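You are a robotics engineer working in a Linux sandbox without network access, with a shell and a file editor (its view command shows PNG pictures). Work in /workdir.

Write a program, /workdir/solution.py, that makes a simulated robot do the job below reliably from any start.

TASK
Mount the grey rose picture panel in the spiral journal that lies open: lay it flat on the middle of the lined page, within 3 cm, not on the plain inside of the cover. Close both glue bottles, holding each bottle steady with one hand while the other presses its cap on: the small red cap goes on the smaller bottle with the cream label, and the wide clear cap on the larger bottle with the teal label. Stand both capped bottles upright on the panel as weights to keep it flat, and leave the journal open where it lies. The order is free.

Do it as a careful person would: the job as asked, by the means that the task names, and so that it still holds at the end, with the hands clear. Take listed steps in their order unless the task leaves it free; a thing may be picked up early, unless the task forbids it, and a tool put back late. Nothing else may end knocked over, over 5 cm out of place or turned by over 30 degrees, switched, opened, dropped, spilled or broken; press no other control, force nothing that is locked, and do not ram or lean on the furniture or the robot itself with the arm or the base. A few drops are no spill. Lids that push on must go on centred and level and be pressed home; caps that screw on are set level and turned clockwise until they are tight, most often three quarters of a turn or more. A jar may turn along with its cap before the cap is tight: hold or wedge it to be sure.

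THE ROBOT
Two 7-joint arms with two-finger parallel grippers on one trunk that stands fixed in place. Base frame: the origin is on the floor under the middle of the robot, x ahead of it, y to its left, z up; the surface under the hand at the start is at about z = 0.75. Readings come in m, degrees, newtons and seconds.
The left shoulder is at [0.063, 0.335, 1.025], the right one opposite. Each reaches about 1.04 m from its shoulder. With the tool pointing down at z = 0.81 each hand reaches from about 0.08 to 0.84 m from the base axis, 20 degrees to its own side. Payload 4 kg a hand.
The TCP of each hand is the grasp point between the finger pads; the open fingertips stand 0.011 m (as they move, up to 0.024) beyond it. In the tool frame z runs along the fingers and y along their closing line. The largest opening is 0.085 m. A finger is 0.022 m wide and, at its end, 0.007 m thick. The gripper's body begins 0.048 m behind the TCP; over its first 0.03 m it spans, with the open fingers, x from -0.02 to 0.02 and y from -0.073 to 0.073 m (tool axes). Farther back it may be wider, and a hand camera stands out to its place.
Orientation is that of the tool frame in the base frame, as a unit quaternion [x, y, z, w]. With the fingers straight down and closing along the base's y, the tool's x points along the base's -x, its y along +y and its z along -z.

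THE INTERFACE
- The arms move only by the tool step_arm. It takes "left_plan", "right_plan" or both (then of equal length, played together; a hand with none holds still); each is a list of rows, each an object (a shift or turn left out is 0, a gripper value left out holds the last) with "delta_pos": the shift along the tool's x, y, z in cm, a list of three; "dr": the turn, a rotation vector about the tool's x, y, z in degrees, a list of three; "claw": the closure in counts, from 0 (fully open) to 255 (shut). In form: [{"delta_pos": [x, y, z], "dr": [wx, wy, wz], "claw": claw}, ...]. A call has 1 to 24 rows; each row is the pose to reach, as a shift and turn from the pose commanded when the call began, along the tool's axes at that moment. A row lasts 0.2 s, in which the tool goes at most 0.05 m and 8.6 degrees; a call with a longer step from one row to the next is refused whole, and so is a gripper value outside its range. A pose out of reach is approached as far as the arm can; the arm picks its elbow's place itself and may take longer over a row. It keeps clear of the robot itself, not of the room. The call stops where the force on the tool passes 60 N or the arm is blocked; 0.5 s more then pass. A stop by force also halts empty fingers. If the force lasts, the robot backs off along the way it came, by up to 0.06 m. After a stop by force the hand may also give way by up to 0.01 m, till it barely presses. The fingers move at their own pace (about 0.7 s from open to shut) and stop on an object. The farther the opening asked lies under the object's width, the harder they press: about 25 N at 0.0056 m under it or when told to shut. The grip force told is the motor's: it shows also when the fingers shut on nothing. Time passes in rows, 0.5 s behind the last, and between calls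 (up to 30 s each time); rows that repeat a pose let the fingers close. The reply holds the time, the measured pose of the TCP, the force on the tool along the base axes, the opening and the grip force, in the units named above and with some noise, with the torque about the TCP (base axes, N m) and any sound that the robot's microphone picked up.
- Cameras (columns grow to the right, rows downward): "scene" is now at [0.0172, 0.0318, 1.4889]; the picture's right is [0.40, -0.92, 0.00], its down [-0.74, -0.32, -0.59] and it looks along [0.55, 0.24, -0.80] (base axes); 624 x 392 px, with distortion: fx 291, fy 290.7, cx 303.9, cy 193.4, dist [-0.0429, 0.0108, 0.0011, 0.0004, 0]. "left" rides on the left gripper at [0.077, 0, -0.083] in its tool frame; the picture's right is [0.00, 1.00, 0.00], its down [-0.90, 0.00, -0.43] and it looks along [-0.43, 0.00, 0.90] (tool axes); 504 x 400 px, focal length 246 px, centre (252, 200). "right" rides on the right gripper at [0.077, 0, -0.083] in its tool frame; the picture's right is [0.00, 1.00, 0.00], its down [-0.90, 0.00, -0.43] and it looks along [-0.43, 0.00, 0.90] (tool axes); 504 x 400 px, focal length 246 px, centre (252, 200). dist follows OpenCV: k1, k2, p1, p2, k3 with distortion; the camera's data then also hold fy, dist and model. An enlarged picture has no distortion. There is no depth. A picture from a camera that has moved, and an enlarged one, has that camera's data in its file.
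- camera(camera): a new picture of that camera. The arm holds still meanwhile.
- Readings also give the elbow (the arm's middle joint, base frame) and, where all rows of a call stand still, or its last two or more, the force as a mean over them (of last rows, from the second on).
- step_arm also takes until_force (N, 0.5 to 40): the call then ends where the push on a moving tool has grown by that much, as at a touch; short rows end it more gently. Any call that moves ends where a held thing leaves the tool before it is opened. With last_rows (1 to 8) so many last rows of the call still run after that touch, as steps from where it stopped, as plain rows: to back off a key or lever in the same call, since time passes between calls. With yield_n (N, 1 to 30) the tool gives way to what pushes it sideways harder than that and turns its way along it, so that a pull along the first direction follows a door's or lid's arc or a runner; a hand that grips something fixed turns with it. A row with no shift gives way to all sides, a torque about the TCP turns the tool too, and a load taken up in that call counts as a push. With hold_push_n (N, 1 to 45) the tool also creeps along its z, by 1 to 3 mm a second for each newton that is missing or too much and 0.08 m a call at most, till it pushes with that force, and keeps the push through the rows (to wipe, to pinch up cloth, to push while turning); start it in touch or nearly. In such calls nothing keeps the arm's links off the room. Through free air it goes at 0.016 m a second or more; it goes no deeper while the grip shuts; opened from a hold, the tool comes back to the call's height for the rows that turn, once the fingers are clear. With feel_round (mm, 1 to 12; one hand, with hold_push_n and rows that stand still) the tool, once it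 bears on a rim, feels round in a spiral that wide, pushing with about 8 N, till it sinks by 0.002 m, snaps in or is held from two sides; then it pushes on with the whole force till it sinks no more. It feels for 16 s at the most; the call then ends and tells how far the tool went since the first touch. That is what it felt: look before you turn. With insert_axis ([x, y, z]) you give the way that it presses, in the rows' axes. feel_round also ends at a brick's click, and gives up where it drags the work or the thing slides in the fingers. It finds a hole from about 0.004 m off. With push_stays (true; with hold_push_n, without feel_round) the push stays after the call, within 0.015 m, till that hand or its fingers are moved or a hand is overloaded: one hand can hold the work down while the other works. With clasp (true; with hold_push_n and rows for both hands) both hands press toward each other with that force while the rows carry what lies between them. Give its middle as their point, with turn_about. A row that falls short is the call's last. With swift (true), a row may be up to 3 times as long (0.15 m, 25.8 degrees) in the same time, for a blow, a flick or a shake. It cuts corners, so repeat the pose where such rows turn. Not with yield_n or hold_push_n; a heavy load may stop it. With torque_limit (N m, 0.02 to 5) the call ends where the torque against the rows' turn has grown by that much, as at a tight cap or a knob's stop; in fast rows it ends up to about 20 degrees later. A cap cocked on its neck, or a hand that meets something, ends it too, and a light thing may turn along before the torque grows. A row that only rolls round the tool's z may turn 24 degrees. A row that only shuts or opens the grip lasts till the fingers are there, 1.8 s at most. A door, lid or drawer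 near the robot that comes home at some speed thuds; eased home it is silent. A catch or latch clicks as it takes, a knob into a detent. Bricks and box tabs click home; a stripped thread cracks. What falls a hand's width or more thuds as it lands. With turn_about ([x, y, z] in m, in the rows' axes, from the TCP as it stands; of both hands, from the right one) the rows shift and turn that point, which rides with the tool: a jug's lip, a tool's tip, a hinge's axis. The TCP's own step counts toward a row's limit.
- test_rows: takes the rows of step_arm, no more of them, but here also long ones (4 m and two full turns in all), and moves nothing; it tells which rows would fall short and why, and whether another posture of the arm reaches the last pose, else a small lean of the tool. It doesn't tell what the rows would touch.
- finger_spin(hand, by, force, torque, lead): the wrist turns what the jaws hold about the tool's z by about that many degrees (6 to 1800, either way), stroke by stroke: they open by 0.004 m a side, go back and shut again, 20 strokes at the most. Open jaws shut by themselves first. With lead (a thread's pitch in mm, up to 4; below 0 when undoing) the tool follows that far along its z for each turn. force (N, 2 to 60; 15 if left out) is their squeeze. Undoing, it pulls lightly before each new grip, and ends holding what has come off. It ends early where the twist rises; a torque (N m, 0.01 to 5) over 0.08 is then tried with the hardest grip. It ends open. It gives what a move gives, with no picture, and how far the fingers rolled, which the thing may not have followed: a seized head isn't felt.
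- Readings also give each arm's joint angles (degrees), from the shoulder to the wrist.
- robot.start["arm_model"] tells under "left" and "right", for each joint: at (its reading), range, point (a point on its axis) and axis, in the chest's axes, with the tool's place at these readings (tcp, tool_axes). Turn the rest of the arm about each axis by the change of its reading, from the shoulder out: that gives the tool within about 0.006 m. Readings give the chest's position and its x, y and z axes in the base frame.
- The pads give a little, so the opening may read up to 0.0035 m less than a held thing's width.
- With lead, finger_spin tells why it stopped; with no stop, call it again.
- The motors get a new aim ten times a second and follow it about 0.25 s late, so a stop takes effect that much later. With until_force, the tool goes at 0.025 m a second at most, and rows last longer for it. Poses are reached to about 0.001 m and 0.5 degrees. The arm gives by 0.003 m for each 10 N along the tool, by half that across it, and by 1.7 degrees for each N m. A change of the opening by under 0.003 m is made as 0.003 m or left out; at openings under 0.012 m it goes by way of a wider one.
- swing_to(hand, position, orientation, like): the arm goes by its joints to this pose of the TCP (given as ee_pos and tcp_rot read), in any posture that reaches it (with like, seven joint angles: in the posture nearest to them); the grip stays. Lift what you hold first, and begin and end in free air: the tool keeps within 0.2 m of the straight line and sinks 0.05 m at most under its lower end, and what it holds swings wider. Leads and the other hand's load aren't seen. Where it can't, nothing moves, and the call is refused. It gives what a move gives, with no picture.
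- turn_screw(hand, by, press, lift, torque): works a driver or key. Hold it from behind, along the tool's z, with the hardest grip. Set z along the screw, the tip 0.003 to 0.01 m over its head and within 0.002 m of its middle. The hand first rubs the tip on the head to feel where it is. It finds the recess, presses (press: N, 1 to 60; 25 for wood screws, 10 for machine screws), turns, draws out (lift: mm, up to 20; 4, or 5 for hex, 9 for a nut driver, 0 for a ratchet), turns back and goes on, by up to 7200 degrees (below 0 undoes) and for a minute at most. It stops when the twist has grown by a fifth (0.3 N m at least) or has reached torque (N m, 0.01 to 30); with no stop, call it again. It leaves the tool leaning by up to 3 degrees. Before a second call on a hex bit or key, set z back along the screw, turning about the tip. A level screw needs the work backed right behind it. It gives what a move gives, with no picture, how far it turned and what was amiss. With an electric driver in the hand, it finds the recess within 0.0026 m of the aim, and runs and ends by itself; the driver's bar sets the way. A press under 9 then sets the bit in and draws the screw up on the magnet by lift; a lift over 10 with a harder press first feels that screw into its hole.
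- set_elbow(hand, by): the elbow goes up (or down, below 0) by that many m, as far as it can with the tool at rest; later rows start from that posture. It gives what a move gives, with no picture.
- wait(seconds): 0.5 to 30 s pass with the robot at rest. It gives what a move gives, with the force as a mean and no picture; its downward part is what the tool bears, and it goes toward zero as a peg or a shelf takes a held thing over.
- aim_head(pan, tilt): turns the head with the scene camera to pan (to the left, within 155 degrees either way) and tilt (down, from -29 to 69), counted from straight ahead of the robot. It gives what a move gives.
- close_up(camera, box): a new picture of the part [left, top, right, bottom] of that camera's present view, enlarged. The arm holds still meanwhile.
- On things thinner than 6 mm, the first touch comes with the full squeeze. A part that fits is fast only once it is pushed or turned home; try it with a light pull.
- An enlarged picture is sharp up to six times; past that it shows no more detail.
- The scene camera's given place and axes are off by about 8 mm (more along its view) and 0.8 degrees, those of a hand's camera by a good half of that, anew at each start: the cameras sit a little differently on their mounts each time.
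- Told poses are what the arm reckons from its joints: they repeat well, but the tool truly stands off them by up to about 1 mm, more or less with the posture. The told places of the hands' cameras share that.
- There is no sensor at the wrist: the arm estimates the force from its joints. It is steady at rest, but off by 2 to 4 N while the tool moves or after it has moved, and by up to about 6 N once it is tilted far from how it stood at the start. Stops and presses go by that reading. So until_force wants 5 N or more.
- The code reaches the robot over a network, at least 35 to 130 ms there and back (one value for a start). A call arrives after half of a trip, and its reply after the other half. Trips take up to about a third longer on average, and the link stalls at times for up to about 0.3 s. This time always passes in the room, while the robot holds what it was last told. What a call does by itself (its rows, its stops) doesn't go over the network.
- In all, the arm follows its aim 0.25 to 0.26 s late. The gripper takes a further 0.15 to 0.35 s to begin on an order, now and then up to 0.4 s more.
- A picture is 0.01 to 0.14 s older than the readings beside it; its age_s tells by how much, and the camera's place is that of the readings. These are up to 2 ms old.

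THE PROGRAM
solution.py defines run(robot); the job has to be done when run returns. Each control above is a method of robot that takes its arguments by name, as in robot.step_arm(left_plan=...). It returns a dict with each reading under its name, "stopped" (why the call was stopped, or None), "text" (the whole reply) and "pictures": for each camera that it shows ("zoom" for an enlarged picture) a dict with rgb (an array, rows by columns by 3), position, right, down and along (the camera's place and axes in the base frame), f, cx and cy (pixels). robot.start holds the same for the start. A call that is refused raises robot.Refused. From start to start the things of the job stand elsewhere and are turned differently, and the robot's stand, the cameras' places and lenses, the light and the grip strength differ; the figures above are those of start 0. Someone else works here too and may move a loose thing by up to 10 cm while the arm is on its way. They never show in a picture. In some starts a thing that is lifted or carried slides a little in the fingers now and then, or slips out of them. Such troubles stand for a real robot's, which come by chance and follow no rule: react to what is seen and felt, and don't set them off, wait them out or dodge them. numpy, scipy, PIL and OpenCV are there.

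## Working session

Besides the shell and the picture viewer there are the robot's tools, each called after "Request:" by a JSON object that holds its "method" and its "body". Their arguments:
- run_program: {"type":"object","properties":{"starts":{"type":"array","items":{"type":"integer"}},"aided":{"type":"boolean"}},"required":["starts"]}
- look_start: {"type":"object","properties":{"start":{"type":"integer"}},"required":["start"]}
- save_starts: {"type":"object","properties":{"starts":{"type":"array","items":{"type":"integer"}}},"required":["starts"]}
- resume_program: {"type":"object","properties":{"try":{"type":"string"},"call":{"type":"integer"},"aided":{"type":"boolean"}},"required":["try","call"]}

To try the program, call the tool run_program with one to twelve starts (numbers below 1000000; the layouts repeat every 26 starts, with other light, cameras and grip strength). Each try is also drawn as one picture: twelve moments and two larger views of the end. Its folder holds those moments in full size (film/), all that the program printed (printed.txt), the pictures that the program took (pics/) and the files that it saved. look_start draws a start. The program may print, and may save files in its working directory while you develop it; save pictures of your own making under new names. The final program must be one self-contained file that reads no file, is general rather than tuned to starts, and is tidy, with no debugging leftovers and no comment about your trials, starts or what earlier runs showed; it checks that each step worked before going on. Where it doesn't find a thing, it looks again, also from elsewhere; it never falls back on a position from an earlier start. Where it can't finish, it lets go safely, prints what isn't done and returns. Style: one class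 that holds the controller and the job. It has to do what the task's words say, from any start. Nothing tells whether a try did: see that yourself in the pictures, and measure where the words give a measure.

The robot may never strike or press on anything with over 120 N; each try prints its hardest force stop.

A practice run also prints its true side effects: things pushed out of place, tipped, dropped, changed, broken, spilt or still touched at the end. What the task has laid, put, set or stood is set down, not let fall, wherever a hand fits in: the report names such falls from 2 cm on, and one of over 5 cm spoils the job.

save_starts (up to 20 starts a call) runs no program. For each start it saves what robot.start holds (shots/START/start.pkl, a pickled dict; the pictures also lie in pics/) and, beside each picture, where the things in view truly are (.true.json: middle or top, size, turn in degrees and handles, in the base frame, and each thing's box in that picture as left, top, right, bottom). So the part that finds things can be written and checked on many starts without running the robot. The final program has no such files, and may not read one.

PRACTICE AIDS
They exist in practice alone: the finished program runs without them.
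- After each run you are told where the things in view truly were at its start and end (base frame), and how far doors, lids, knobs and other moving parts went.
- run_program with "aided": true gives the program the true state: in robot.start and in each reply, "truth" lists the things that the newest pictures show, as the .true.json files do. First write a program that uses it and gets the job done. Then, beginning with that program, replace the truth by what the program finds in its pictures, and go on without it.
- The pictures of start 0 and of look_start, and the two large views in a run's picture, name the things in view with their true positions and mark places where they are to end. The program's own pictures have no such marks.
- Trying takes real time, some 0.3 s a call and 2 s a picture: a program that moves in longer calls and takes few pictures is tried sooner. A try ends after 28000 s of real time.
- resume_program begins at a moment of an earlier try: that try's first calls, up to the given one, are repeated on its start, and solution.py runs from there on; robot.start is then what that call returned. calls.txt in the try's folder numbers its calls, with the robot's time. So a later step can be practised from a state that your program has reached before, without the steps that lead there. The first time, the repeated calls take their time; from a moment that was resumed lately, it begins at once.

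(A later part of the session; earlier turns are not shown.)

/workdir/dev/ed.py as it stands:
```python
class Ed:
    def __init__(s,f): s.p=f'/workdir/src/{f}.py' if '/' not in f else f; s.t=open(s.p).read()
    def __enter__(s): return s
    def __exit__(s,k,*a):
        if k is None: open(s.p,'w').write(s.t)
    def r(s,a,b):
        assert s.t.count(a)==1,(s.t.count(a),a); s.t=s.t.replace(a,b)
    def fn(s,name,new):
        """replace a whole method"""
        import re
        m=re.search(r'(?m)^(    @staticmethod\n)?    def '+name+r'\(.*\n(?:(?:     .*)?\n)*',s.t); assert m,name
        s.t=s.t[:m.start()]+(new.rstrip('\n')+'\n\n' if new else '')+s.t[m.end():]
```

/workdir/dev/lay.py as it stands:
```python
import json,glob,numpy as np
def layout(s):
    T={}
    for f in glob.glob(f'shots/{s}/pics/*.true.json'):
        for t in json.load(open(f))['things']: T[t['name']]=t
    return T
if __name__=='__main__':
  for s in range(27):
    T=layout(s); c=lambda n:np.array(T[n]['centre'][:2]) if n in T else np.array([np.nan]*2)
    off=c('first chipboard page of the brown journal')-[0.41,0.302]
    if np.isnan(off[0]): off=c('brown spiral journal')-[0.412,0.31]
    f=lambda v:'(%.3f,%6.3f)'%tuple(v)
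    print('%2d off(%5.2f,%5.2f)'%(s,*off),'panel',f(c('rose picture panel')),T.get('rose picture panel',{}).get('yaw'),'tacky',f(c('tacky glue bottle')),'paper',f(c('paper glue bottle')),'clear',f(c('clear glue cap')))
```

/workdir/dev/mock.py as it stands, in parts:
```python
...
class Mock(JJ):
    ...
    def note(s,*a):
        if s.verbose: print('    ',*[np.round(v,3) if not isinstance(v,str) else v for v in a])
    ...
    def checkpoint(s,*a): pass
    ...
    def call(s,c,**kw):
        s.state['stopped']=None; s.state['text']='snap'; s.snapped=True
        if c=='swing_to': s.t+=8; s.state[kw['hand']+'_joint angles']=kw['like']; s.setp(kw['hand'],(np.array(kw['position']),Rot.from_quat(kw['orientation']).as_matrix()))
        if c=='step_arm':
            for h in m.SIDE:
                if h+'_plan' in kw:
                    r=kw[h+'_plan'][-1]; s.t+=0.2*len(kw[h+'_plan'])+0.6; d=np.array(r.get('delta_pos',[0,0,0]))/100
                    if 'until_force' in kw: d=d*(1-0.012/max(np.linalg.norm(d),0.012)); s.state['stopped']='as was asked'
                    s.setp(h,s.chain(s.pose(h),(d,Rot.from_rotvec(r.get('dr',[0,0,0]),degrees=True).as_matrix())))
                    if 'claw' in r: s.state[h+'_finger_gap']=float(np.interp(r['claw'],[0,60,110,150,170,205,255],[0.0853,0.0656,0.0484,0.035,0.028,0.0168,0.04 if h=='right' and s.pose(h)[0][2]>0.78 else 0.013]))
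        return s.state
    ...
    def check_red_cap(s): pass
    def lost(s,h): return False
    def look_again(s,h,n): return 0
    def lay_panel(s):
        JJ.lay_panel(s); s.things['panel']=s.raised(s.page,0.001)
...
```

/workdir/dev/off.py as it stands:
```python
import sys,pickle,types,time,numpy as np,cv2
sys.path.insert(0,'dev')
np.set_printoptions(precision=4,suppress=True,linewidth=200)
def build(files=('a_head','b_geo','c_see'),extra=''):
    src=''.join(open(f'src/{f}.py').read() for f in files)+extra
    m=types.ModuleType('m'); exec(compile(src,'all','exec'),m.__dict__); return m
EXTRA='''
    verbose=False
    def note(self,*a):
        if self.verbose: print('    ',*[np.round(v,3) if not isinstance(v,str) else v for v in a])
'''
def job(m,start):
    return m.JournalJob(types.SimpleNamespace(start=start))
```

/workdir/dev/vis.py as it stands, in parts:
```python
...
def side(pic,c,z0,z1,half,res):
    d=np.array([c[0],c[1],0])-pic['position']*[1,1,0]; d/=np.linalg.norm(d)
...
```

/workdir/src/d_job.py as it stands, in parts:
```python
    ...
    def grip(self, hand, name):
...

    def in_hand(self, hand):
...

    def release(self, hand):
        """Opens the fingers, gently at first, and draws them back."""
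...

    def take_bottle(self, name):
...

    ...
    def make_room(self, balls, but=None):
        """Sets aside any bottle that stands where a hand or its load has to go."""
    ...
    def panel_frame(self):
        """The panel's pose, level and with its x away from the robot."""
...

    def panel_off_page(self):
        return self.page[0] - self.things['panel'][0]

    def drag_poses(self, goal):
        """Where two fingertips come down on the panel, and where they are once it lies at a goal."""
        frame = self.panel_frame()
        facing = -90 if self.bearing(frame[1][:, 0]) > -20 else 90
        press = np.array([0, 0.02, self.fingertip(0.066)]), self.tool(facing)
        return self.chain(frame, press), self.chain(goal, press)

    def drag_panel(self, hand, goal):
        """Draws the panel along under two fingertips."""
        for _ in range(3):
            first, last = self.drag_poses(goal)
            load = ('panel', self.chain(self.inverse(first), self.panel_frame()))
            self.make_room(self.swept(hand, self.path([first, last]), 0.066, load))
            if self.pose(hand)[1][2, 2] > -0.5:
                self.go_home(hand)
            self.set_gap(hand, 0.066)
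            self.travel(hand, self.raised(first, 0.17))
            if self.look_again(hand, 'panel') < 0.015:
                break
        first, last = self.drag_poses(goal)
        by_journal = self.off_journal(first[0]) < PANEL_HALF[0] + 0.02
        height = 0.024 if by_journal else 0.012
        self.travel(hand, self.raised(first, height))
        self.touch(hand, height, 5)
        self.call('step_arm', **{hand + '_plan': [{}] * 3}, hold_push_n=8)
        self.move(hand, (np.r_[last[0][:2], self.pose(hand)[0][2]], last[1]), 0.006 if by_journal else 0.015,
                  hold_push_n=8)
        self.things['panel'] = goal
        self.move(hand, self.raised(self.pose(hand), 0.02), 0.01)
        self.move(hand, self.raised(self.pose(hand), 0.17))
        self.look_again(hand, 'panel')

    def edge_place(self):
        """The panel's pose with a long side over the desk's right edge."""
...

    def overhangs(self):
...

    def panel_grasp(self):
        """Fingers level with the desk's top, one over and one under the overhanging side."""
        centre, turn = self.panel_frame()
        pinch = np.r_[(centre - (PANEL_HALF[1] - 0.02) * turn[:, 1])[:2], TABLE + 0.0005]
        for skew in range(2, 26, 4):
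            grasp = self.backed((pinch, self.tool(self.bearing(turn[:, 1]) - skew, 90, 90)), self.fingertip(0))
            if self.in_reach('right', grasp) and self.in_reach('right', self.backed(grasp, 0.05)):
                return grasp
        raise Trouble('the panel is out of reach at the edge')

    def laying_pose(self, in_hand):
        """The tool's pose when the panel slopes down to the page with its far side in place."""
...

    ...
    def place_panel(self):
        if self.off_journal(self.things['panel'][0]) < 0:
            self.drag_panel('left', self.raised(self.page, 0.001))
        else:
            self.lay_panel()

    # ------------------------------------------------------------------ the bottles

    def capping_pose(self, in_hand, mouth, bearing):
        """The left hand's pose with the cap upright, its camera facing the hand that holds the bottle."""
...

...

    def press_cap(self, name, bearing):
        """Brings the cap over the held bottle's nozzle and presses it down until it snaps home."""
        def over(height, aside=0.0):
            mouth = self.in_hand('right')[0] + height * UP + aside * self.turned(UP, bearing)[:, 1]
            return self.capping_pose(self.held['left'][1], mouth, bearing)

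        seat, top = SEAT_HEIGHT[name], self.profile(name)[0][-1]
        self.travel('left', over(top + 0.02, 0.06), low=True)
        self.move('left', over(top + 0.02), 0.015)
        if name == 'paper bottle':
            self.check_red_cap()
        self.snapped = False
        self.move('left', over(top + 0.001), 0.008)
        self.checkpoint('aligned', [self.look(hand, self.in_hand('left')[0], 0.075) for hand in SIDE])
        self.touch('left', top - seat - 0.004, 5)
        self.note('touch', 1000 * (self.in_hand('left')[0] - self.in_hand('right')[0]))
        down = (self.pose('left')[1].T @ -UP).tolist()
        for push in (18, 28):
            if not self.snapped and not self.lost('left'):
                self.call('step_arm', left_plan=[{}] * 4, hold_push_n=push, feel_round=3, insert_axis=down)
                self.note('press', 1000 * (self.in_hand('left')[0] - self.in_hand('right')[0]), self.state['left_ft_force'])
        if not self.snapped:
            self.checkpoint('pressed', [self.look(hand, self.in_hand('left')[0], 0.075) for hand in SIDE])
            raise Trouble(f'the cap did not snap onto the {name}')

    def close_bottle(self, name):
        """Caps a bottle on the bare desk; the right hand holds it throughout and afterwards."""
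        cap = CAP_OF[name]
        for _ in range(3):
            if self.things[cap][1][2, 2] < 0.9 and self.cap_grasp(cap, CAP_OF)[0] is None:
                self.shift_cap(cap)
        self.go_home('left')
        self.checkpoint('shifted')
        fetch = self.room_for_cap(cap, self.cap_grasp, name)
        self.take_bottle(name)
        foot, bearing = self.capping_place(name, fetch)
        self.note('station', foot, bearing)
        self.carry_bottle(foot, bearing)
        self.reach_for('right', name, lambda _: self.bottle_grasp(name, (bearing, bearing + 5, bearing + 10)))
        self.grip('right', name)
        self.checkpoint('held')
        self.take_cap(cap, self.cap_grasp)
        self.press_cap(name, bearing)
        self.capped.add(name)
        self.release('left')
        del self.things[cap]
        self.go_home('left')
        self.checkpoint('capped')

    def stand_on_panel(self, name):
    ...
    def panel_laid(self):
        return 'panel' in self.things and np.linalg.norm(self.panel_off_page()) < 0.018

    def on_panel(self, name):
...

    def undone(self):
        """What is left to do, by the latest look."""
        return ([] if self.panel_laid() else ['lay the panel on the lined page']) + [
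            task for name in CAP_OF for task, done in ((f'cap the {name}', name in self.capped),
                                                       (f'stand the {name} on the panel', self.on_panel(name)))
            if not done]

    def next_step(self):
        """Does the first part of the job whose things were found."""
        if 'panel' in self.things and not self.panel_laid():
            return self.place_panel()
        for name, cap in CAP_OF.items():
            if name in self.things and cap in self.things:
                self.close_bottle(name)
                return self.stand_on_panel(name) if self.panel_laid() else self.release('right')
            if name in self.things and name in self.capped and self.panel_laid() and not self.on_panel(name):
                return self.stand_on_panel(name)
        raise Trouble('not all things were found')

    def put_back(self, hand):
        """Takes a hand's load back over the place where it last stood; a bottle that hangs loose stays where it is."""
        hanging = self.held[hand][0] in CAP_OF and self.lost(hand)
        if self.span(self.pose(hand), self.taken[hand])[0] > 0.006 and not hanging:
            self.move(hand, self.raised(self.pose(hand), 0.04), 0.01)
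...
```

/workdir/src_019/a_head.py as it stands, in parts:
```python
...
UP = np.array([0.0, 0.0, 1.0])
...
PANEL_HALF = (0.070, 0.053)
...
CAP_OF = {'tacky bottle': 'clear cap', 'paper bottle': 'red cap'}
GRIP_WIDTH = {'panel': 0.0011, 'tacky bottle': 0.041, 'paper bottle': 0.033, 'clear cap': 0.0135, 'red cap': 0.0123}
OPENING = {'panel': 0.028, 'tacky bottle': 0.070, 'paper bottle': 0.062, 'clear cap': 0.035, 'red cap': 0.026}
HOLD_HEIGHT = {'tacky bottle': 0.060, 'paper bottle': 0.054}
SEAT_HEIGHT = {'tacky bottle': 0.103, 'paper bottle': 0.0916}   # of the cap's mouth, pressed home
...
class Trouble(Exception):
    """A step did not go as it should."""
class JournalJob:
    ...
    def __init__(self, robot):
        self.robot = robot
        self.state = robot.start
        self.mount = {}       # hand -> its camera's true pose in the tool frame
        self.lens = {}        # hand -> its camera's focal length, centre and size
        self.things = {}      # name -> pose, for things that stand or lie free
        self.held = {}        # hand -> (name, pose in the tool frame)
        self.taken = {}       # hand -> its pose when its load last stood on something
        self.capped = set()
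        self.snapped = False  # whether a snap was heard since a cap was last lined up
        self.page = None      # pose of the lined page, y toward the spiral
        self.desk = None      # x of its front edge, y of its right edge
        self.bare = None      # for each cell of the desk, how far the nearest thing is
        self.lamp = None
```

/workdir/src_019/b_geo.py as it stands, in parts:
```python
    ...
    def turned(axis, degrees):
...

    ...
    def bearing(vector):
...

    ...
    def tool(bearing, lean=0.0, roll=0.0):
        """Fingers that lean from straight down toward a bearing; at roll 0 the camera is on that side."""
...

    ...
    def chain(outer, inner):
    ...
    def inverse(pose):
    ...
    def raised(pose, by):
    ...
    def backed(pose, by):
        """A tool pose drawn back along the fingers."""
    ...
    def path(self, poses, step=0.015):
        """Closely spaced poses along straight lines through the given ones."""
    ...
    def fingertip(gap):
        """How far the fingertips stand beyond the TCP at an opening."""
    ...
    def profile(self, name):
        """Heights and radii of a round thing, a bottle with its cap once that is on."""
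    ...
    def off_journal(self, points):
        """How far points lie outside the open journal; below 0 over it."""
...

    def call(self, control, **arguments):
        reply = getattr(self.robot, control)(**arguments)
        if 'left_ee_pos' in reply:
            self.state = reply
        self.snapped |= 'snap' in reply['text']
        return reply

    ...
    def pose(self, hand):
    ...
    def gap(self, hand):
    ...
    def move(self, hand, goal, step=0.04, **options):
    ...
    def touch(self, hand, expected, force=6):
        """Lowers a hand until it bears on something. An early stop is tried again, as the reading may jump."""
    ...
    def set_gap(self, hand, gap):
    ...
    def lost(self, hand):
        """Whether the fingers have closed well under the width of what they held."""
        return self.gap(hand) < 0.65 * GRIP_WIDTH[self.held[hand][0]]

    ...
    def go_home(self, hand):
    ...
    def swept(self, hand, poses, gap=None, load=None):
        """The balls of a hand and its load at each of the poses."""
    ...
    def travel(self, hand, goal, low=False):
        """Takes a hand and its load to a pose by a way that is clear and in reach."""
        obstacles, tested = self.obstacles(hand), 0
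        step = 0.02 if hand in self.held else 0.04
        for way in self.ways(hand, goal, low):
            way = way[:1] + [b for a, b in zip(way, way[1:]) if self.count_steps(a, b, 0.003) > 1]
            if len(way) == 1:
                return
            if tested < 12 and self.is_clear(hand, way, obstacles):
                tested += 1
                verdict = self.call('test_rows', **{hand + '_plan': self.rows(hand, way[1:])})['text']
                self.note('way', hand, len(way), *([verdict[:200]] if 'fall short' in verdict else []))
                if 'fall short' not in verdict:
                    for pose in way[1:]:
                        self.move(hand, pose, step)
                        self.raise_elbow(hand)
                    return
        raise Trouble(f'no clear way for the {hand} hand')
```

```bash
cd /workdir; cat > /tmp/e2.py <<'E'
import sys; sys.path.insert(0,'dev')
from ed import Ed
with Ed('a_head') as e:
    e.r("GRIP_WIDTH = {'panel': 0.0011, 'tacky bottle': 0.041, 'paper bottle': 0.033, 'clear cap': 0.0135, 'red cap': 0.0123}",
        "LEAST_GAP = {'panel': 0.0007, 'tacky bottle': 0.038, 'paper bottle': 0.029, 'clear cap': 0.010, 'red cap': 0.008}")
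    e.r("'tacky bottle': 0.060, 'paper bottle': 0.054}","'tacky bottle': 0.066, 'paper bottle': 0.054}")
    e.r("""        self.capped = set()
        self.snapped = False  # whether a snap was heard since a cap was last lined up
""","""        self.capped = set()   # bottles whose cap has been brought over the nozzle
        self.closed = set()   # bottles whose cap is known to be pressed home
""")
with Ed('b_geo') as e:
    e.r("""        self.snapped |= 'snap' in reply['text']
""","""        if 'right' in self.held:
            name, heard = self.held['right'][0], reply.get('heard') or ''
            if 'snap' in heard:
                self.closed.add(name)
            if 'pop' in heard or self.lost('right'):
                self.closed.discard(name)
""")
    e.r("""    def call(self, control, **arguments):
""","""    def call(self, control, **arguments):
        \"\"\"Calls the robot, keeps its readings, and listens for the cap of the bottle that is held.\"\"\"
""")
    e.r('''        """Whether the fingers have closed well under the width of what they held."""
        return self.gap(hand) < 0.65 * GRIP_WIDTH[self.held[hand][0]]''','''        """Whether the fingers have closed under the width of what they held."""
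        return self.gap(hand) < LEAST_GAP[self.held[hand][0]]''')
    e.r("step = 0.02 if hand in self.held else 0.04","step = 0.015 if hand in self.held else 0.04")
with Ed('d_job') as e:
    e.fn('drag_poses','''    def drag_poses(self, goal):
        """The fingertips' way on top of the panel: first to the goal's distance from the robot, then sideways."""
        frame = self.panel_frame()
        facing = -90 if self.bearing(frame[1][:, 0]) > -20 else 90
        press = np.array([0, 0.02, self.fingertip(0.066)]), self.tool(facing)
        corner = np.array([goal[0][0], *frame[0][1:]]), goal[1]
        return [self.chain(pose, press) for pose in (frame, corner, goal)]
''')
    e.fn('drag_panel','''    def drag_panel(self, hand, goal):
        """Draws the panel toward a goal under two fingertips, and looks how far it has followed them."""
        for _ in range(3):
            way = self.drag_poses(goal)
            load = ('panel', self.chain(self.inverse(way[0]), self.panel_frame()))
            self.make_room(self.swept(hand, self.path(way), 0.066, load))
            if self.pose(hand)[1][2, 2] > -0.5:
                self.go_home(hand)
            self.set_gap(hand, 0.066)
            self.travel(hand, self.raised(way[0], 0.17))
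            if self.look_again(hand, 'panel') < 0.015:
                break
        first, *way = self.drag_poses(goal)
        height = 0.024 if self.off_journal(first[0]) < PANEL_HALF[0] + 0.02 else 0.012
        self.travel(hand, self.raised(first, height))
        self.touch(hand, height, 5)
        self.call('step_arm', **{hand + '_plan': [{}] * 3}, hold_push_n=9)
        for position, turn in way:
            self.move(hand, (np.r_[position[:2], self.pose(hand)[0][2]], turn), 0.008, hold_push_n=9)
        self.things['panel'] = goal
        self.move(hand, self.raised(self.pose(hand), 0.02), 0.01)
        self.move(hand, self.raised(self.pose(hand), 0.15))
        self.look_again(hand, 'panel')
''')
    e.r('''    def panel_grasp(self):
        """Fingers level with the desk's top, one over and one under the overhanging side."""
        centre, turn = self.panel_frame()
''','''    def panel_grasp(self, centre, turn):
        """Fingers level with the desk's top, one over and one under the panel's overhanging side."""
''')
    e.fn('lay_panel','''    def carrying_poses(self, frame):
        """The grasp on the panel where it overhangs, and the ends of its way over the desk to the page."""
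        grasp = self.panel_grasp(*frame)
        above = self.raised(self.laying_pose(self.chain(self.inverse(grasp), frame)), 0.028)
        return grasp, (np.r_[grasp[0][:2], above[0][2]], above[1]), above

    def bring_to_edge(self):
        """Clears the panel's whole way of bottles and draws it part way over the desk's edge."""
        goal = self.edge_place()
        grasp, *way = self.carrying_poses(goal)
        self.make_room(self.swept('right', self.path([*way, self.raised(way[-1], -0.028)]), 0.017,
                                  ('panel', self.chain(self.inverse(grasp), goal))))
        for _ in range(5):
            if self.overhangs():
                return
            self.drag_panel('right', goal)
        raise Trouble('the panel did not come to overhang the edge')

    def lay_panel(self):
        """Takes the overhanging panel by its faces, slopes it onto the page and draws the fingers out."""
        hand, toward = 'right', self.page[1][:, 1]
        self.things['panel'] = self.panel_frame()
        grasp, lifted, above = self.carrying_poses(self.things['panel'])
        self.go_home(hand)
        self.set_gap(hand, OPENING['panel'])
        steep = self.turned(grasp[1][:, 0] * np.sign(np.cross(grasp[1][:, 0], grasp[1][:, 2])[2]), -45) @ grasp[1]
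        self.travel(hand, (self.backed(grasp, 0.08)[0] + 0.11 * UP, steep))
        self.move(hand, self.backed(grasp, 0.05))
        self.move(hand, grasp, 0.015)
        self.grip(hand, 'panel')
        self.move(hand, self.raised(grasp, 0.03), 0.01)
        self.move(hand, lifted, 0.015)
        self.travel(hand, above, low=True)
        self.move(hand, self.raised(above, -0.028), 0.006)
        del self.held[hand]
        self.set_gap(hand, 0.0168)
        turn = above[1]
        under = turn[:, 1] * -np.sign(turn[2, 1])
        tip = self.page[0] - (PANEL_HALF[1] - 0.013) * toward + 0.004 * UP
        resting = self.backed((tip - 0.016 * under, turn), self.fingertip(0))
        self.move(hand, resting, 0.006)
        self.move(hand, (resting[0] - 0.03 * toward, turn), 0.004)
        self.move(hand, self.raised(self.pose(hand), 0.05), 0.02)
''')
    e.r('''        else:
            self.lay_panel()
''','''        else:
            self.bring_to_edge()
            self.checkpoint('pushed')
            self.lay_panel()
''')
    e.fn('press_cap','''    def press_down(self, name):
        """Presses the held cap down on the held bottle, harder if it does not snap home at once."""
        down = (self.pose('left')[1].T @ -UP).tolist()
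        for push in (18, 28):
            if name not in self.closed and not self.lost('left'):
                self.call('step_arm', left_plan=[{}] * 4, hold_push_n=push, feel_round=3, insert_axis=down)
                self.note('press', 1000 * (self.in_hand('left')[0] - self.in_hand('right')[0]), self.state['left_ft_force'])

    def put_cap_on(self, name, bearing):
        """Brings the cap over the held bottle's nozzle and presses it down until it snaps home."""
        def over(height, aside=0.0):
            mouth = self.in_hand('right')[0] + height * UP + aside * self.turned(UP, bearing)[:, 1]
            return self.capping_pose(self.held['left'][1], mouth, bearing)

        seat, top = SEAT_HEIGHT[name], self.profile(name)[0][-1]
        self.travel('left', over(top + 0.02, 0.06), low=True)
        self.move('left', over(top + 0.02), 0.015)
        if name == 'paper bottle':
            self.check_red_cap()
        self.capped.add(name)
        self.move('left', over(top + 0.001), 0.008)
        self.touch('left', top - seat - 0.004, 5)
        self.note('touch', 1000 * (self.in_hand('left')[0] - self.in_hand('right')[0]))
        self.press_down(name)
        if name not in self.closed:
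            raise Trouble(f'the cap did not snap onto the {name}')

    def leave_cap(self):
        cap = self.held['left'][0]
        self.release('left')
        del self.things[cap]
        self.go_home('left')
''')
    e.r('''        self.press_cap(name, bearing)
        self.capped.add(name)
        self.release('left')
        del self.things[cap]
        self.go_home('left')
        self.checkpoint('capped')
''','''        self.put_cap_on(name, bearing)
        self.leave_cap()
        self.checkpoint('capped')

    def press_again(self, name):
        """Feels for the cap on a bottle where it is in doubt, and presses it home if it is there."""
        cap = CAP_OF[name]
        self.take_bottle(name)
        mouth = self.in_hand('right')[0] + SEAT_HEIGHT[name] * UP
        grasp = (mouth + (self.fingertip(0) + self.profile(cap)[0][-1] - 0.012) * UP,
                 self.tool(self.bearing(self.pose('right')[1][:, 2])))
        self.set_gap('left', OPENING[cap])
        self.travel('left', self.raised(grasp, 0.04))
        self.move('left', grasp, 0.01)
        self.things[cap] = (mouth, np.eye(3))
        self.capped.discard(name)
        self.grip('left', cap)
        self.capped.add(name)
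        self.press_down(name)
        if not self.lost('left'):
            self.closed.add(name)
        self.leave_cap()
''')
    e.r("(f'cap the {name}', name in self.capped)","(f'cap the {name}', name in self.closed)")
    e.fn('next_step','''    def next_step(self):
        """Does the first part of the job whose things were found."""
        if 'panel' in self.things and not self.panel_laid():
            return self.place_panel()
        for name, cap in CAP_OF.items():
            if name not in self.things:
                continue
            if name not in self.closed:
                (self.close_bottle if cap in self.things else self.press_again)(name)
            elif self.on_panel(name) or not self.panel_laid():
                continue
            if name in self.closed and self.panel_laid() and not self.on_panel(name):
                self.stand_on_panel(name)
            return
        raise Trouble('not all things were found')
''')
    e.r("np.linalg.norm(self.panel_off_page()) < 0.018","np.linalg.norm(self.page[0] - self.things['panel'][0]) < 0.016")
    e.fn('panel_off_page','')
with Ed('dev/mock.py') as e:
    e.r("s.state['text']='snap'; s.snapped=True","s.state['text']=''; s.state['heard']='snap' if 'feel_round' in kw else ''")
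E
python3 /tmp/e2.py; python3 dev/mock.py 'range(26)' '[None]'
```

```text
0 None FAIL t113 cpu0.1 station [0.54 0.04 0.75] 70; TROUBLE m.Trouble: the cap did not snap onto the tacky bottle
1 None FAIL t144 cpu0.1 park paper bottle; station [ 0.54 -0.01  0.75] 70; TROUBLE m.Trouble: the cap did not snap onto the tacky bottle
2 None FAIL t110 cpu0.1 station [0.5  0.   0.75] 70; TROUBLE m.Trouble: the cap did not snap onto the tacky bottle
3 None FAIL t171 cpu0.1 park tacky bottle; park paper bottle; station [0.49 0.04 0.75] 70; TROUBLE m.Trouble: the cap did not snap onto the tacky bottle
4 None FAIL t150 cpu0.1 park paper bottle; station [ 0.54 -0.01  0.75] 70; TROUBLE m.Trouble: the cap did not snap onto the tacky bottle
5 None FAIL t118 cpu0.2 station [0.51 0.07 0.75] 70; TROUBLE m.Trouble: the cap did not snap onto the tacky bottle
6 None FAIL t114 cpu0.1 station [0.54 0.04 0.75] 70; TROUBLE m.Trouble: the cap did not snap onto the tacky bottle
7 None FAIL t115 cpu0.1 station [0.59 0.04 0.75] 55; TROUBLE m.Trouble: the cap did not snap onto the tacky bottle
8 None FAIL t118 cpu0.1 station [ 0.54 -0.01  0.75] 70; TROUBLE m.Trouble: the cap did not snap onto the tacky bottle
9 None FAIL t151 cpu0.3 park paper bottle; station [ 0.54 -0.08  0.75] 70; TROUBLE m.Trouble: the cap did not snap onto the tacky bottle
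10 None FAIL t119 cpu0.2 station [ 0.49 -0.06  0.75] 70; TROUBLE m.Trouble: the cap did not snap onto the tacky bottle
11 None FAIL t149 cpu0.2 park paper bottle; station [ 0.49 -0.01  0.75] 70; TROUBLE m.Trouble: the cap did not snap onto the tacky bottle
12 None FAIL t117 cpu0.1 station [ 0.49 -0.01  0.75] 70; TROUBLE m.Trouble: the cap did not snap onto the tacky bottle
13 None FAIL t107 cpu0.0 station [ 0.59 -0.01  0.75] 55; TROUBLE m.Trouble: the cap did not snap onto the tacky bottle
14 None FAIL t116 cpu0.1 station [ 0.54 -0.03  0.75] 70; TROUBLE m.Trouble: the cap did not snap onto the tacky bottle
15 None FAIL t120 cpu0.1 station [ 0.54 -0.01  0.75] 70; TROUBLE m.Trouble: the cap did not snap onto the tacky bottle
16 None FAIL t116 cpu0.1 station [ 0.54 -0.01  0.75] 70; TROUBLE m.Trouble: the cap did not snap onto the tacky bottle
17 None FAIL t149 cpu0.1 park paper bottle; station [ 0.54 -0.01  0.75] 70; TROUBLE m.Trouble: the cap did not snap onto the tacky bottle
18 None FAIL t126 cpu0.1 park paper bottle; station [ 0.54 -0.06  0.75] 70; TROUBLE m.Trouble: the cap did not snap onto the tacky bottle
19 None FAIL t121 cpu0.1 station [0.46 0.   0.75] 85; TROUBLE m.Trouble: the cap did not snap onto the tacky bottle
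20 None FAIL t115 cpu0.1 station [ 0.54 -0.01  0.75] 70; TROUBLE m.Trouble: the cap did not snap onto the tacky bottle
21 None FAIL t115 cpu0.1 station [0.47 0.04 0.75] 85; TROUBLE m.Trouble: the cap did not snap onto the tacky bottle
22 None FAIL t109 cpu0.1 station [ 0.49 -0.01  0.75] 70; TROUBLE m.Trouble: the cap did not snap onto the tacky bottle
23 None FAIL t112 cpu0.1 station [ 0.54 -0.01  0.75] 70; TROUBLE m.Trouble: the cap did not snap onto the tacky bottle
24 None FAIL t112 cpu0.1 station [0.54 0.04 0.75] 70; TROUBLE m.Trouble: the cap did not snap onto the tacky bottle
25 None FAIL t133 cpu0.1 park paper bottle; station [ 0.49 -0.01  0.75] 70; TROUBLE m.Trouble: the cap did not snap onto the tacky bottle
```

```bash
cd /workdir; python3 - <<'E'
import sys; sys.path.insert(0,'dev')
from ed import Ed
with Ed('dev/mock.py') as e:
    e.r("s.state['heard']='snap' if 'feel_round' in kw else ''","'feel_round' in kw and s.closed.add(s.held['right'][0])")
    e.r("JJ.lay_panel(s); s.things","JJ.lay_panel(s); s.things")
E
python3 dev/mock.py 'range(26)' '[None]' | cut -c1-220; python3 dev/mock.py 'range(26)' 'range(8)' | cut -c1-260
```

```text
0 None OK t250 cpu0.3 station [0.54 0.04 0.75] 70; shift d4.6 [0.68 0.16] -90; station [0.6  0.07 0.75] 80
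1 None OK t279 cpu0.3 park paper bottle; station [ 0.54 -0.01  0.75] 70; shift d4.6 [0.63 0.11] -90; station [0.57 0.02 0.75] 70
2 None OK t247 cpu0.3 station [0.5  0.   0.75] 70; shift d4.6 [0.68 0.11] -90; station [0.6  0.02 0.75] 70
3 None OK t306 cpu0.3 park tacky bottle; park paper bottle; station [0.49 0.04 0.75] 70; shift d5.4 [0.63 0.16] -90; station [0.55 0.07 0.75] 70
4 None OK t285 cpu0.3 park paper bottle; station [ 0.54 -0.01  0.75] 70; shift d4.6 [0.63 0.11] -90; station [0.57 0.02 0.75] 70
5 None OK t252 cpu0.4 station [0.51 0.07 0.75] 70; shift d4.6 [0.73 0.16] -90; station [0.65 0.07 0.75] 80
6 None OK t250 cpu0.3 station [0.54 0.04 0.75] 70; shift d4.6 [0.68 0.16] -90; station [0.6  0.07 0.75] 80
7 None OK t253 cpu0.2 station [0.59 0.04 0.75] 55; shift d4.6 [0.73 0.16] -90; station [0.65 0.07 0.75] 80
8 None OK t256 cpu0.3 station [ 0.54 -0.01  0.75] 70; shift d4.6 [0.68 0.11] -90; station [0.6  0.02 0.75] 70
9 None OK t287 cpu0.5 park paper bottle; station [ 0.54 -0.08  0.75] 70; shift d4.6 [0.68 0.06] -90; station [ 0.62 -0.03  0.75] 70
10 None OK t256 cpu0.4 station [ 0.49 -0.06  0.75] 70; shift d5.4 [0.63 0.06] -90; station [ 0.55 -0.02  0.75] 70
11 None OK t285 cpu0.4 park paper bottle; station [ 0.49 -0.01  0.75] 70; shift d5.4 [0.58 0.11] -90; station [0.52 0.02 0.75] 70
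12 None OK t255 cpu0.3 station [ 0.49 -0.01  0.75] 70; shift d5.4 [0.63 0.11] -90; station [0.57 0.02 0.75] 70
13 None OK t242 cpu0.2 station [ 0.59 -0.01  0.75] 55; shift d4.6 [0.6  0.11] -90; station [0.68 0.   0.75] 80
14 None OK t252 cpu0.3 station [ 0.54 -0.03  0.75] 70; shift d4.6 [0.68 0.11] -90; station [0.62 0.   0.75] 70
15 None OK t253 cpu0.2 station [ 0.54 -0.01  0.75] 70; shift d4.6 [0.71 0.11] -90; station [0.6  0.   0.75] 70
16 None OK t254 cpu0.3 station [ 0.54 -0.01  0.75] 70; shift d4.6 [0.68 0.11] -90; station [0.6  0.02 0.75] 70
17 None OK t283 cpu0.3 park paper bottle; station [ 0.54 -0.01  0.75] 70; shift d4.6 [0.7  0.11] -90; station [0.58 0.03 0.75] 70
18 None OK t263 cpu0.3 park paper bottle; station [ 0.54 -0.06  0.75] 70; shift d4.6 [0.68 0.06] -90; station [ 0.62 -0.03  0.75] 70
19 None OK t256 cpu0.3 station [0.46 0.   0.75] 85; shift d4.6 [0.68 0.11] -90; station [0.6  0.02 0.75] 70
20 None OK t251 cpu0.3 station [ 0.54 -0.01  0.75] 70; shift d4.6 [0.65 0.11] -90; station [0.58 0.02 0.75] 70
21 None OK t252 cpu0.3 station [0.47 0.04 0.75] 85; shift d5.4 [0.63 0.16] -90; station [0.55 0.07 0.75] 70
22 None OK t245 cpu0.3 station [ 0.49 -0.01  0.75] 70; shift d5.4 [0.69 0.11] -90; station [0.55 0.02 0.75] 70
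23 None OK t247 cpu0.3 station [ 0.54 -0.01  0.75] 70; shift d4.6 [0.68 0.11] -90; station [0.6  0.02 0.75] 70
24 None OK t247 cpu0.2 station [0.54 0.04 0.75] 70; shift d4.6 [0.68 0.16] -90; station [0.62 0.05 0.75] 80
25 None OK t270 cpu0.3 park paper bottle; station [ 0.49 -0.01  0.75] 70; shift d5.4 [0.58 0.11] -90; station [0.52 0.02 0.75] 70
10 5 OK t262 cpu0.6 moved paper bottle [ 0.68 -0.06]; station [ 0.49 -0.06  0.75] 70; HIGH tacky bottle; shift d5.4 [0.63 0.06] -90; station [ 0.57 -0.03  0.75] 70
```

```bash
cd /workdir; python3 dev/mk.py dev
```

```text
1471 lines
```

Request:
{"method": "run_program", "body": {"starts": [12,13,14,15,16,17,18,19,20,21], "aided": true}}

```text
start 12: the program ran to its end; ended at 690 s after 566 calls; force stops 0; side effects: none; picture: runs/022_start12/film.png
truly, at the start (base frame, m): rose picture panel middle [0.313, -0.145, 0.751], turned -90.0 degrees; first chipboard page of the brown journal middle [0.36, 0.252, 0.765], turned to -0.0 degrees (shut 0.0, open 180.0); paper glue bottle middle [0.736, -0.04, 0.806], turned 70.0 degrees; tacky glue bottle middle [0.79, 0.098, 0.815], turned 138.0 degrees; second chipboard page of the brown journal middle [0.361, 0.252, 0.762], turned to -0.0 degrees (shut 0.0, open 180.0); third chipboard page of the brown journal middle [0.361, 0.252, 0.76], turned to -0.0 degrees (shut 0.0, open 180.0); fourth chipboard page of the brown journal middle [0.36, 0.252, 0.758], turned to -0.0 degrees (shut 0.0, open 180.0); fifth chipboard page of the brown journal middle [0.361, 0.252, 0.756], turned to -0.0 degrees (shut 0.0, open 180.0); clear glue cap middle [0.47, 0.1, 0.767], turned -90.0 degrees; bone folder middle [0.545, -0.133, 0.752], turned 82.0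 degrees; sixth chipboard page of the brown journal middle [0.361, 0.252, 0.753], turned to -0.0 degrees (shut 0.0, open 180.0); brown spiral journal middle [0.362, 0.26, 0.761], turned -102.0 degrees; pencil middle [0.525, -0.32, 0.754], turned -87.0 degrees; eraser middle [0.65, -0.135, 0.756], turned -70.0 degrees; brown journal cover middle [0.392, 0.401, 0.751], turned to 180.0 degrees (shut 0.0, open 180.0); ivory paper rosebud middle [0.656, 0.274, 0.757], turned -12.0 degrees
truly, at the end (base frame, m): rose picture panel middle [0.36, 0.257, 0.766], turned -102.0 degrees; first chipboard page of the brown journal middle [0.36, 0.252, 0.765], turned to -0.0 degrees (shut 0.0, open 180.0); paper glue bottle middle [0.571, 0.026, 0.806], turned 79.0 degrees; tacky glue bottle middle [0.399, 0.27, 0.832], turned -170.0 degrees; red nozzle cap middle [0.617, 0.131, 0.764], turned -147.0 degrees; gold stud middle [0.601, 0.171, 0.754], turned -90.0 degrees; small pale pink paper rose middle [0.666, 0.249, 0.759], turned 89.0 degrees; small pale pink paper rose middle [0.7, 0.238, 0.759], turned 96.0 degrees; small pale pink paper rose middle [0.678, 0.278, 0.759], turned -120.0 degrees; medium pale pink paper rose middle [0.71, 0.266, 0.76], turned -117.0 degrees; small pale pink paper rose middle [0.697, 0.288, 0.764], turned 119.0 degrees; bag of pale pink roses middle [0.727, 0.258, 0.758]; clear glue cap middle [0.399, 0.27, 0.887], turned -83.0 degrees; eraser middle [0.65, -0.135, 0.756], turned -70.0 degrees; pale pink paper rosebud middle [0.814, 0.301, 0.758], turned -89.0 degrees; bone folder middle [0.545, -0.133, 0.752], turned 82.0 degrees
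truly, parts that move: first chipboard page of the brown journal turns from 0 (shut) to 180 (open) degrees: -0 at the start, -0 to -0 on the way, -0 at the end; second chipboard page of the brown journal turns from 0 (shut) to 180 (open) degrees: -0 at the start, -0 to -0 on the way, -0 at the end; third chipboard page of the brown journal turns from 0 (shut) to 180 (open) degrees: -0 at the start, -0 to -0 on the way, -0 at the end; fourth chipboard page of the brown journal turns from 0 (shut) to 180 (open) degrees: -0 at the start, -0 to -0 on the way, -0 at the end; fifth chipboard page of the brown journal turns from 0 (shut) to 180 (open) degrees: -0 at the start, -0 to -0 on the way, -0 at the end; sixth chipboard page of the brown journal turns from 0 (shut) to 180 (open) degrees: -0 at the start, -0 to -0 on the way, -0 at the end; brown journal cover turns from 0 (shut) to 180 (open) degrees: 180 at the start, 180 to 180 on the way, 180 at the end; lamp shade turns from -35 (shut) to 20 (open) degrees: 0 at the start, 0 to 0 on the way, 0 at the end
Trouble: the red cap slipped in the fingers
Trouble: the red cap is not where it was
Trouble: the red cap is not where it was
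Trouble: the red cap is not where it was
Trouble: the red cap is not where it was
Trouble: the red cap is not where it was
Trouble: the red cap is not where it was
Trouble: the red cap is not where it was
Trouble: the red cap is not where it was
Trouble: the red cap is not where it was
Trouble: the red cap is not where it was
Trouble: the red cap is not where it was
Trouble: the red cap is not where it was
Trouble: the red cap is not where it was
Not done: cap the paper bottle; stand the paper bottle on the panel
calls 566 time 689.6

start 13: the program ran to its end; ended at 391 s after 253 calls; force stops 0; side effects: none; picture: runs/022_start13/film.png
truly, at the start (base frame, m): rose picture panel middle [0.5, -0.322, 0.751], turned -90.0 degrees; first chipboard page of the brown journal middle [0.46, 0.252, 0.765], turned to -0.0 degrees (shut 0.0, open 180.0); paper glue bottle middle [0.698, 0.073, 0.806], turned -100.0 degrees; tacky glue bottle middle [0.741, -0.002, 0.815], turned 101.0 degrees; second chipboard page of the brown journal middle [0.461, 0.252, 0.762], turned to -0.0 degrees (shut 0.0, open 180.0); third chipboard page of the brown journal middle [0.461, 0.252, 0.76], turned to -0.0 degrees (shut 0.0, open 180.0); fourth chipboard page of the brown journal middle [0.46, 0.252, 0.758], turned to -0.0 degrees (shut 0.0, open 180.0); fifth chipboard page of the brown journal middle [0.461, 0.252, 0.756], turned to -0.0 degrees (shut 0.0, open 180.0); sixth chipboard page of the brown journal middle [0.461, 0.252, 0.753], turned to -0.0 degrees (shut 0.0, open 180.0); brown spiral journal middle [0.462, 0.26, 0.761], turned -102.0 degrees; clear glue cap middle [0.57, 0.1, 0.767], turned -90.0 degrees; brown journal cover middle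 [0.492, 0.401, 0.751], turned to 180.0 degrees (shut 0.0, open 180.0); bone folder middle [0.645, -0.133, 0.752], turned 82.0 degrees; pencil middle [0.625, -0.32, 0.754], turned -87.0 degrees
truly, at the end (base frame, m): rose picture panel middle [0.455, 0.252, 0.766], turned -102.0 degrees; first chipboard page of the brown journal middle [0.46, 0.252, 0.765], turned to -0.0 degrees (shut 0.0, open 180.0); paper glue bottle middle [0.423, 0.24, 0.823], turned -82.0 degrees; tacky glue bottle middle [0.493, 0.265, 0.832], turned 96.0 degrees; clear glue cap middle [0.493, 0.265, 0.887], turned -84.0 degrees; red nozzle cap middle [0.423, 0.24, 0.873], turned -120.0 degrees; brown journal cover middle [0.492, 0.401, 0.751], turned to 180.0 degrees (shut 0.0, open 180.0); second chipboard page of the brown journal middle [0.461, 0.252, 0.762], turned to -0.0 degrees (shut 0.0, open 180.0); fourth chipboard page of the brown journal middle [0.46, 0.252, 0.758], turned to -0.0 degrees (shut 0.0, open 180.0); brown spiral journal middle [0.462, 0.26, 0.761], turned -102.0 degrees; pencil middle [0.625, -0.32, 0.754], turned -87.0 degrees
truly, parts that move: first chipboard page of the brown journal turns from 0 (shut) to 180 (open) degrees: -0 at the start, -0 to -0 on the way, -0 at the end; second chipboard page of the brown journal turns from 0 (shut) to 180 (open) degrees: -0 at the start, -0 to -0 on the way, -0 at the end; third chipboard page of the brown journal turns from 0 (shut) to 180 (open) degrees: -0 at the start, -0 to -0 on the way, -0 at the end; fourth chipboard page of the brown journal turns from 0 (shut) to 180 (open) degrees: -0 at the start, -0 to -0 on the way, -0 at the end; fifth chipboard page of the brown journal turns from 0 (shut) to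 180 (open) degrees: -0 at the start, -0 to -0 on the way, -0 at the end; sixth chipboard page of the brown journal turns from 0 (shut) to 180 (open) degrees: -0 at the start, -0 to -0 on the way, -0 at the end; brown journal cover turns from 0 (shut) to 180 (open) degrees: 180 at the start, 180 to 180 on the way, 180 at the end; glue gun switch slides from 0 (shut) to 7 (open) mm: 0 at the start, 0 to 0 on the way, 0 at the end
The job is done.
calls 253 time 391.2

start 14: the program ran to its end; ended at 756 s after 483 calls; force stops 0; side effects: none; picture: runs/022_start14/film.png
truly, at the start (base frame, m): rose picture panel middle [0.425, -0.152, 0.751], turned -90.0 degrees; first chipboard page of the brown journal middle [0.41, 0.252, 0.765], turned to -0.0 degrees (shut 0.0, open 180.0); paper glue bottle middle [0.571, 0.061, 0.806], turned -117.0 degrees; tacky glue bottle middle [0.749, 0.109, 0.815], turned -170.0 degrees; bone folder middle [0.595, -0.133, 0.752], turned 82.0 degrees; eraser middle [0.7, -0.135, 0.756], turned -70.0 degrees; pencil middle [0.575, -0.32, 0.754], turned -87.0 degrees; clear glue cap middle [0.52, 0.1, 0.767], turned -90.0 degrees; second chipboard page of the brown journal middle [0.411, 0.252, 0.762], turned to -0.0 degrees (shut 0.0, open 180.0); third chipboard page of the brown journal middle [0.411, 0.252, 0.76], turned to -0.0 degrees (shut 0.0, open 180.0); fourth chipboard page of the brown journal middle [0.41, 0.252, 0.758], turned to -0.0 degrees (shut 0.0, open 180.0); fifth chipboard page of the brown journal middle [0.411, 0.252, 0.756], turned to -0.0 degrees (shut 0.0, open 180.0); sixth chipboard page of the brown journal middle [0.411, 0.252, 0.753], turned to -0.0 degrees (shut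 0.0, open 180.0); brown spiral journal middle [0.412, 0.26, 0.761], turned -102.0 degrees; brown journal cover middle [0.442, 0.401, 0.751], turned to 180.0 degrees (shut 0.0, open 180.0); hot glue gun middle [0.854, -0.216, 0.77], turned 90.0 degrees
truly, at the end (base frame, m): rose picture panel middle [0.407, 0.25, 0.766], turned -102.0 degrees; first chipboard page of the brown journal middle [0.41, 0.252, 0.765], turned to -0.0 degrees (shut 0.0, open 180.0); paper glue bottle middle [0.571, 0.061, 0.806], turned -117.0 degrees; tacky glue bottle middle [0.537, -0.024, 0.815], turned -160.0 degrees; bone folder middle [0.595, -0.133, 0.752], turned 82.0 degrees; clear glue cap middle [0.521, 0.1, 0.767], turned -90.0 degrees; eraser middle [0.7, -0.135, 0.756], turned -70.0 degrees; pencil middle [0.575, -0.32, 0.754], turned -87.0 degrees; gold stud middle [0.651, 0.171, 0.754], turned -90.0 degrees; brown journal cover middle [0.442, 0.401, 0.751], turned to 180.0 degrees (shut 0.0, open 180.0); second chipboard page of the brown journal middle [0.411, 0.252, 0.762], turned to -0.0 degrees (shut 0.0, open 180.0); fourth chipboard page of the brown journal middle [0.41, 0.252, 0.758], turned to -0.0 degrees (shut 0.0, open 180.0); third chipboard page of the brown journal middle [0.411, 0.252, 0.76], turned to -0.0 degrees (shut 0.0, open 180.0); fifth chipboard page of the brown journal middle [0.411, 0.252, 0.756], turned to -0.0 degrees (shut 0.0, open 180.0); sixth chipboard page of the brown journal middle [0.411, 0.252, 0.753], turned to -0.0 degrees (shut 0.0, open 180.0); brown spiral journal middle [0.412, 0.26, 0.761], turned -102.0 degrees
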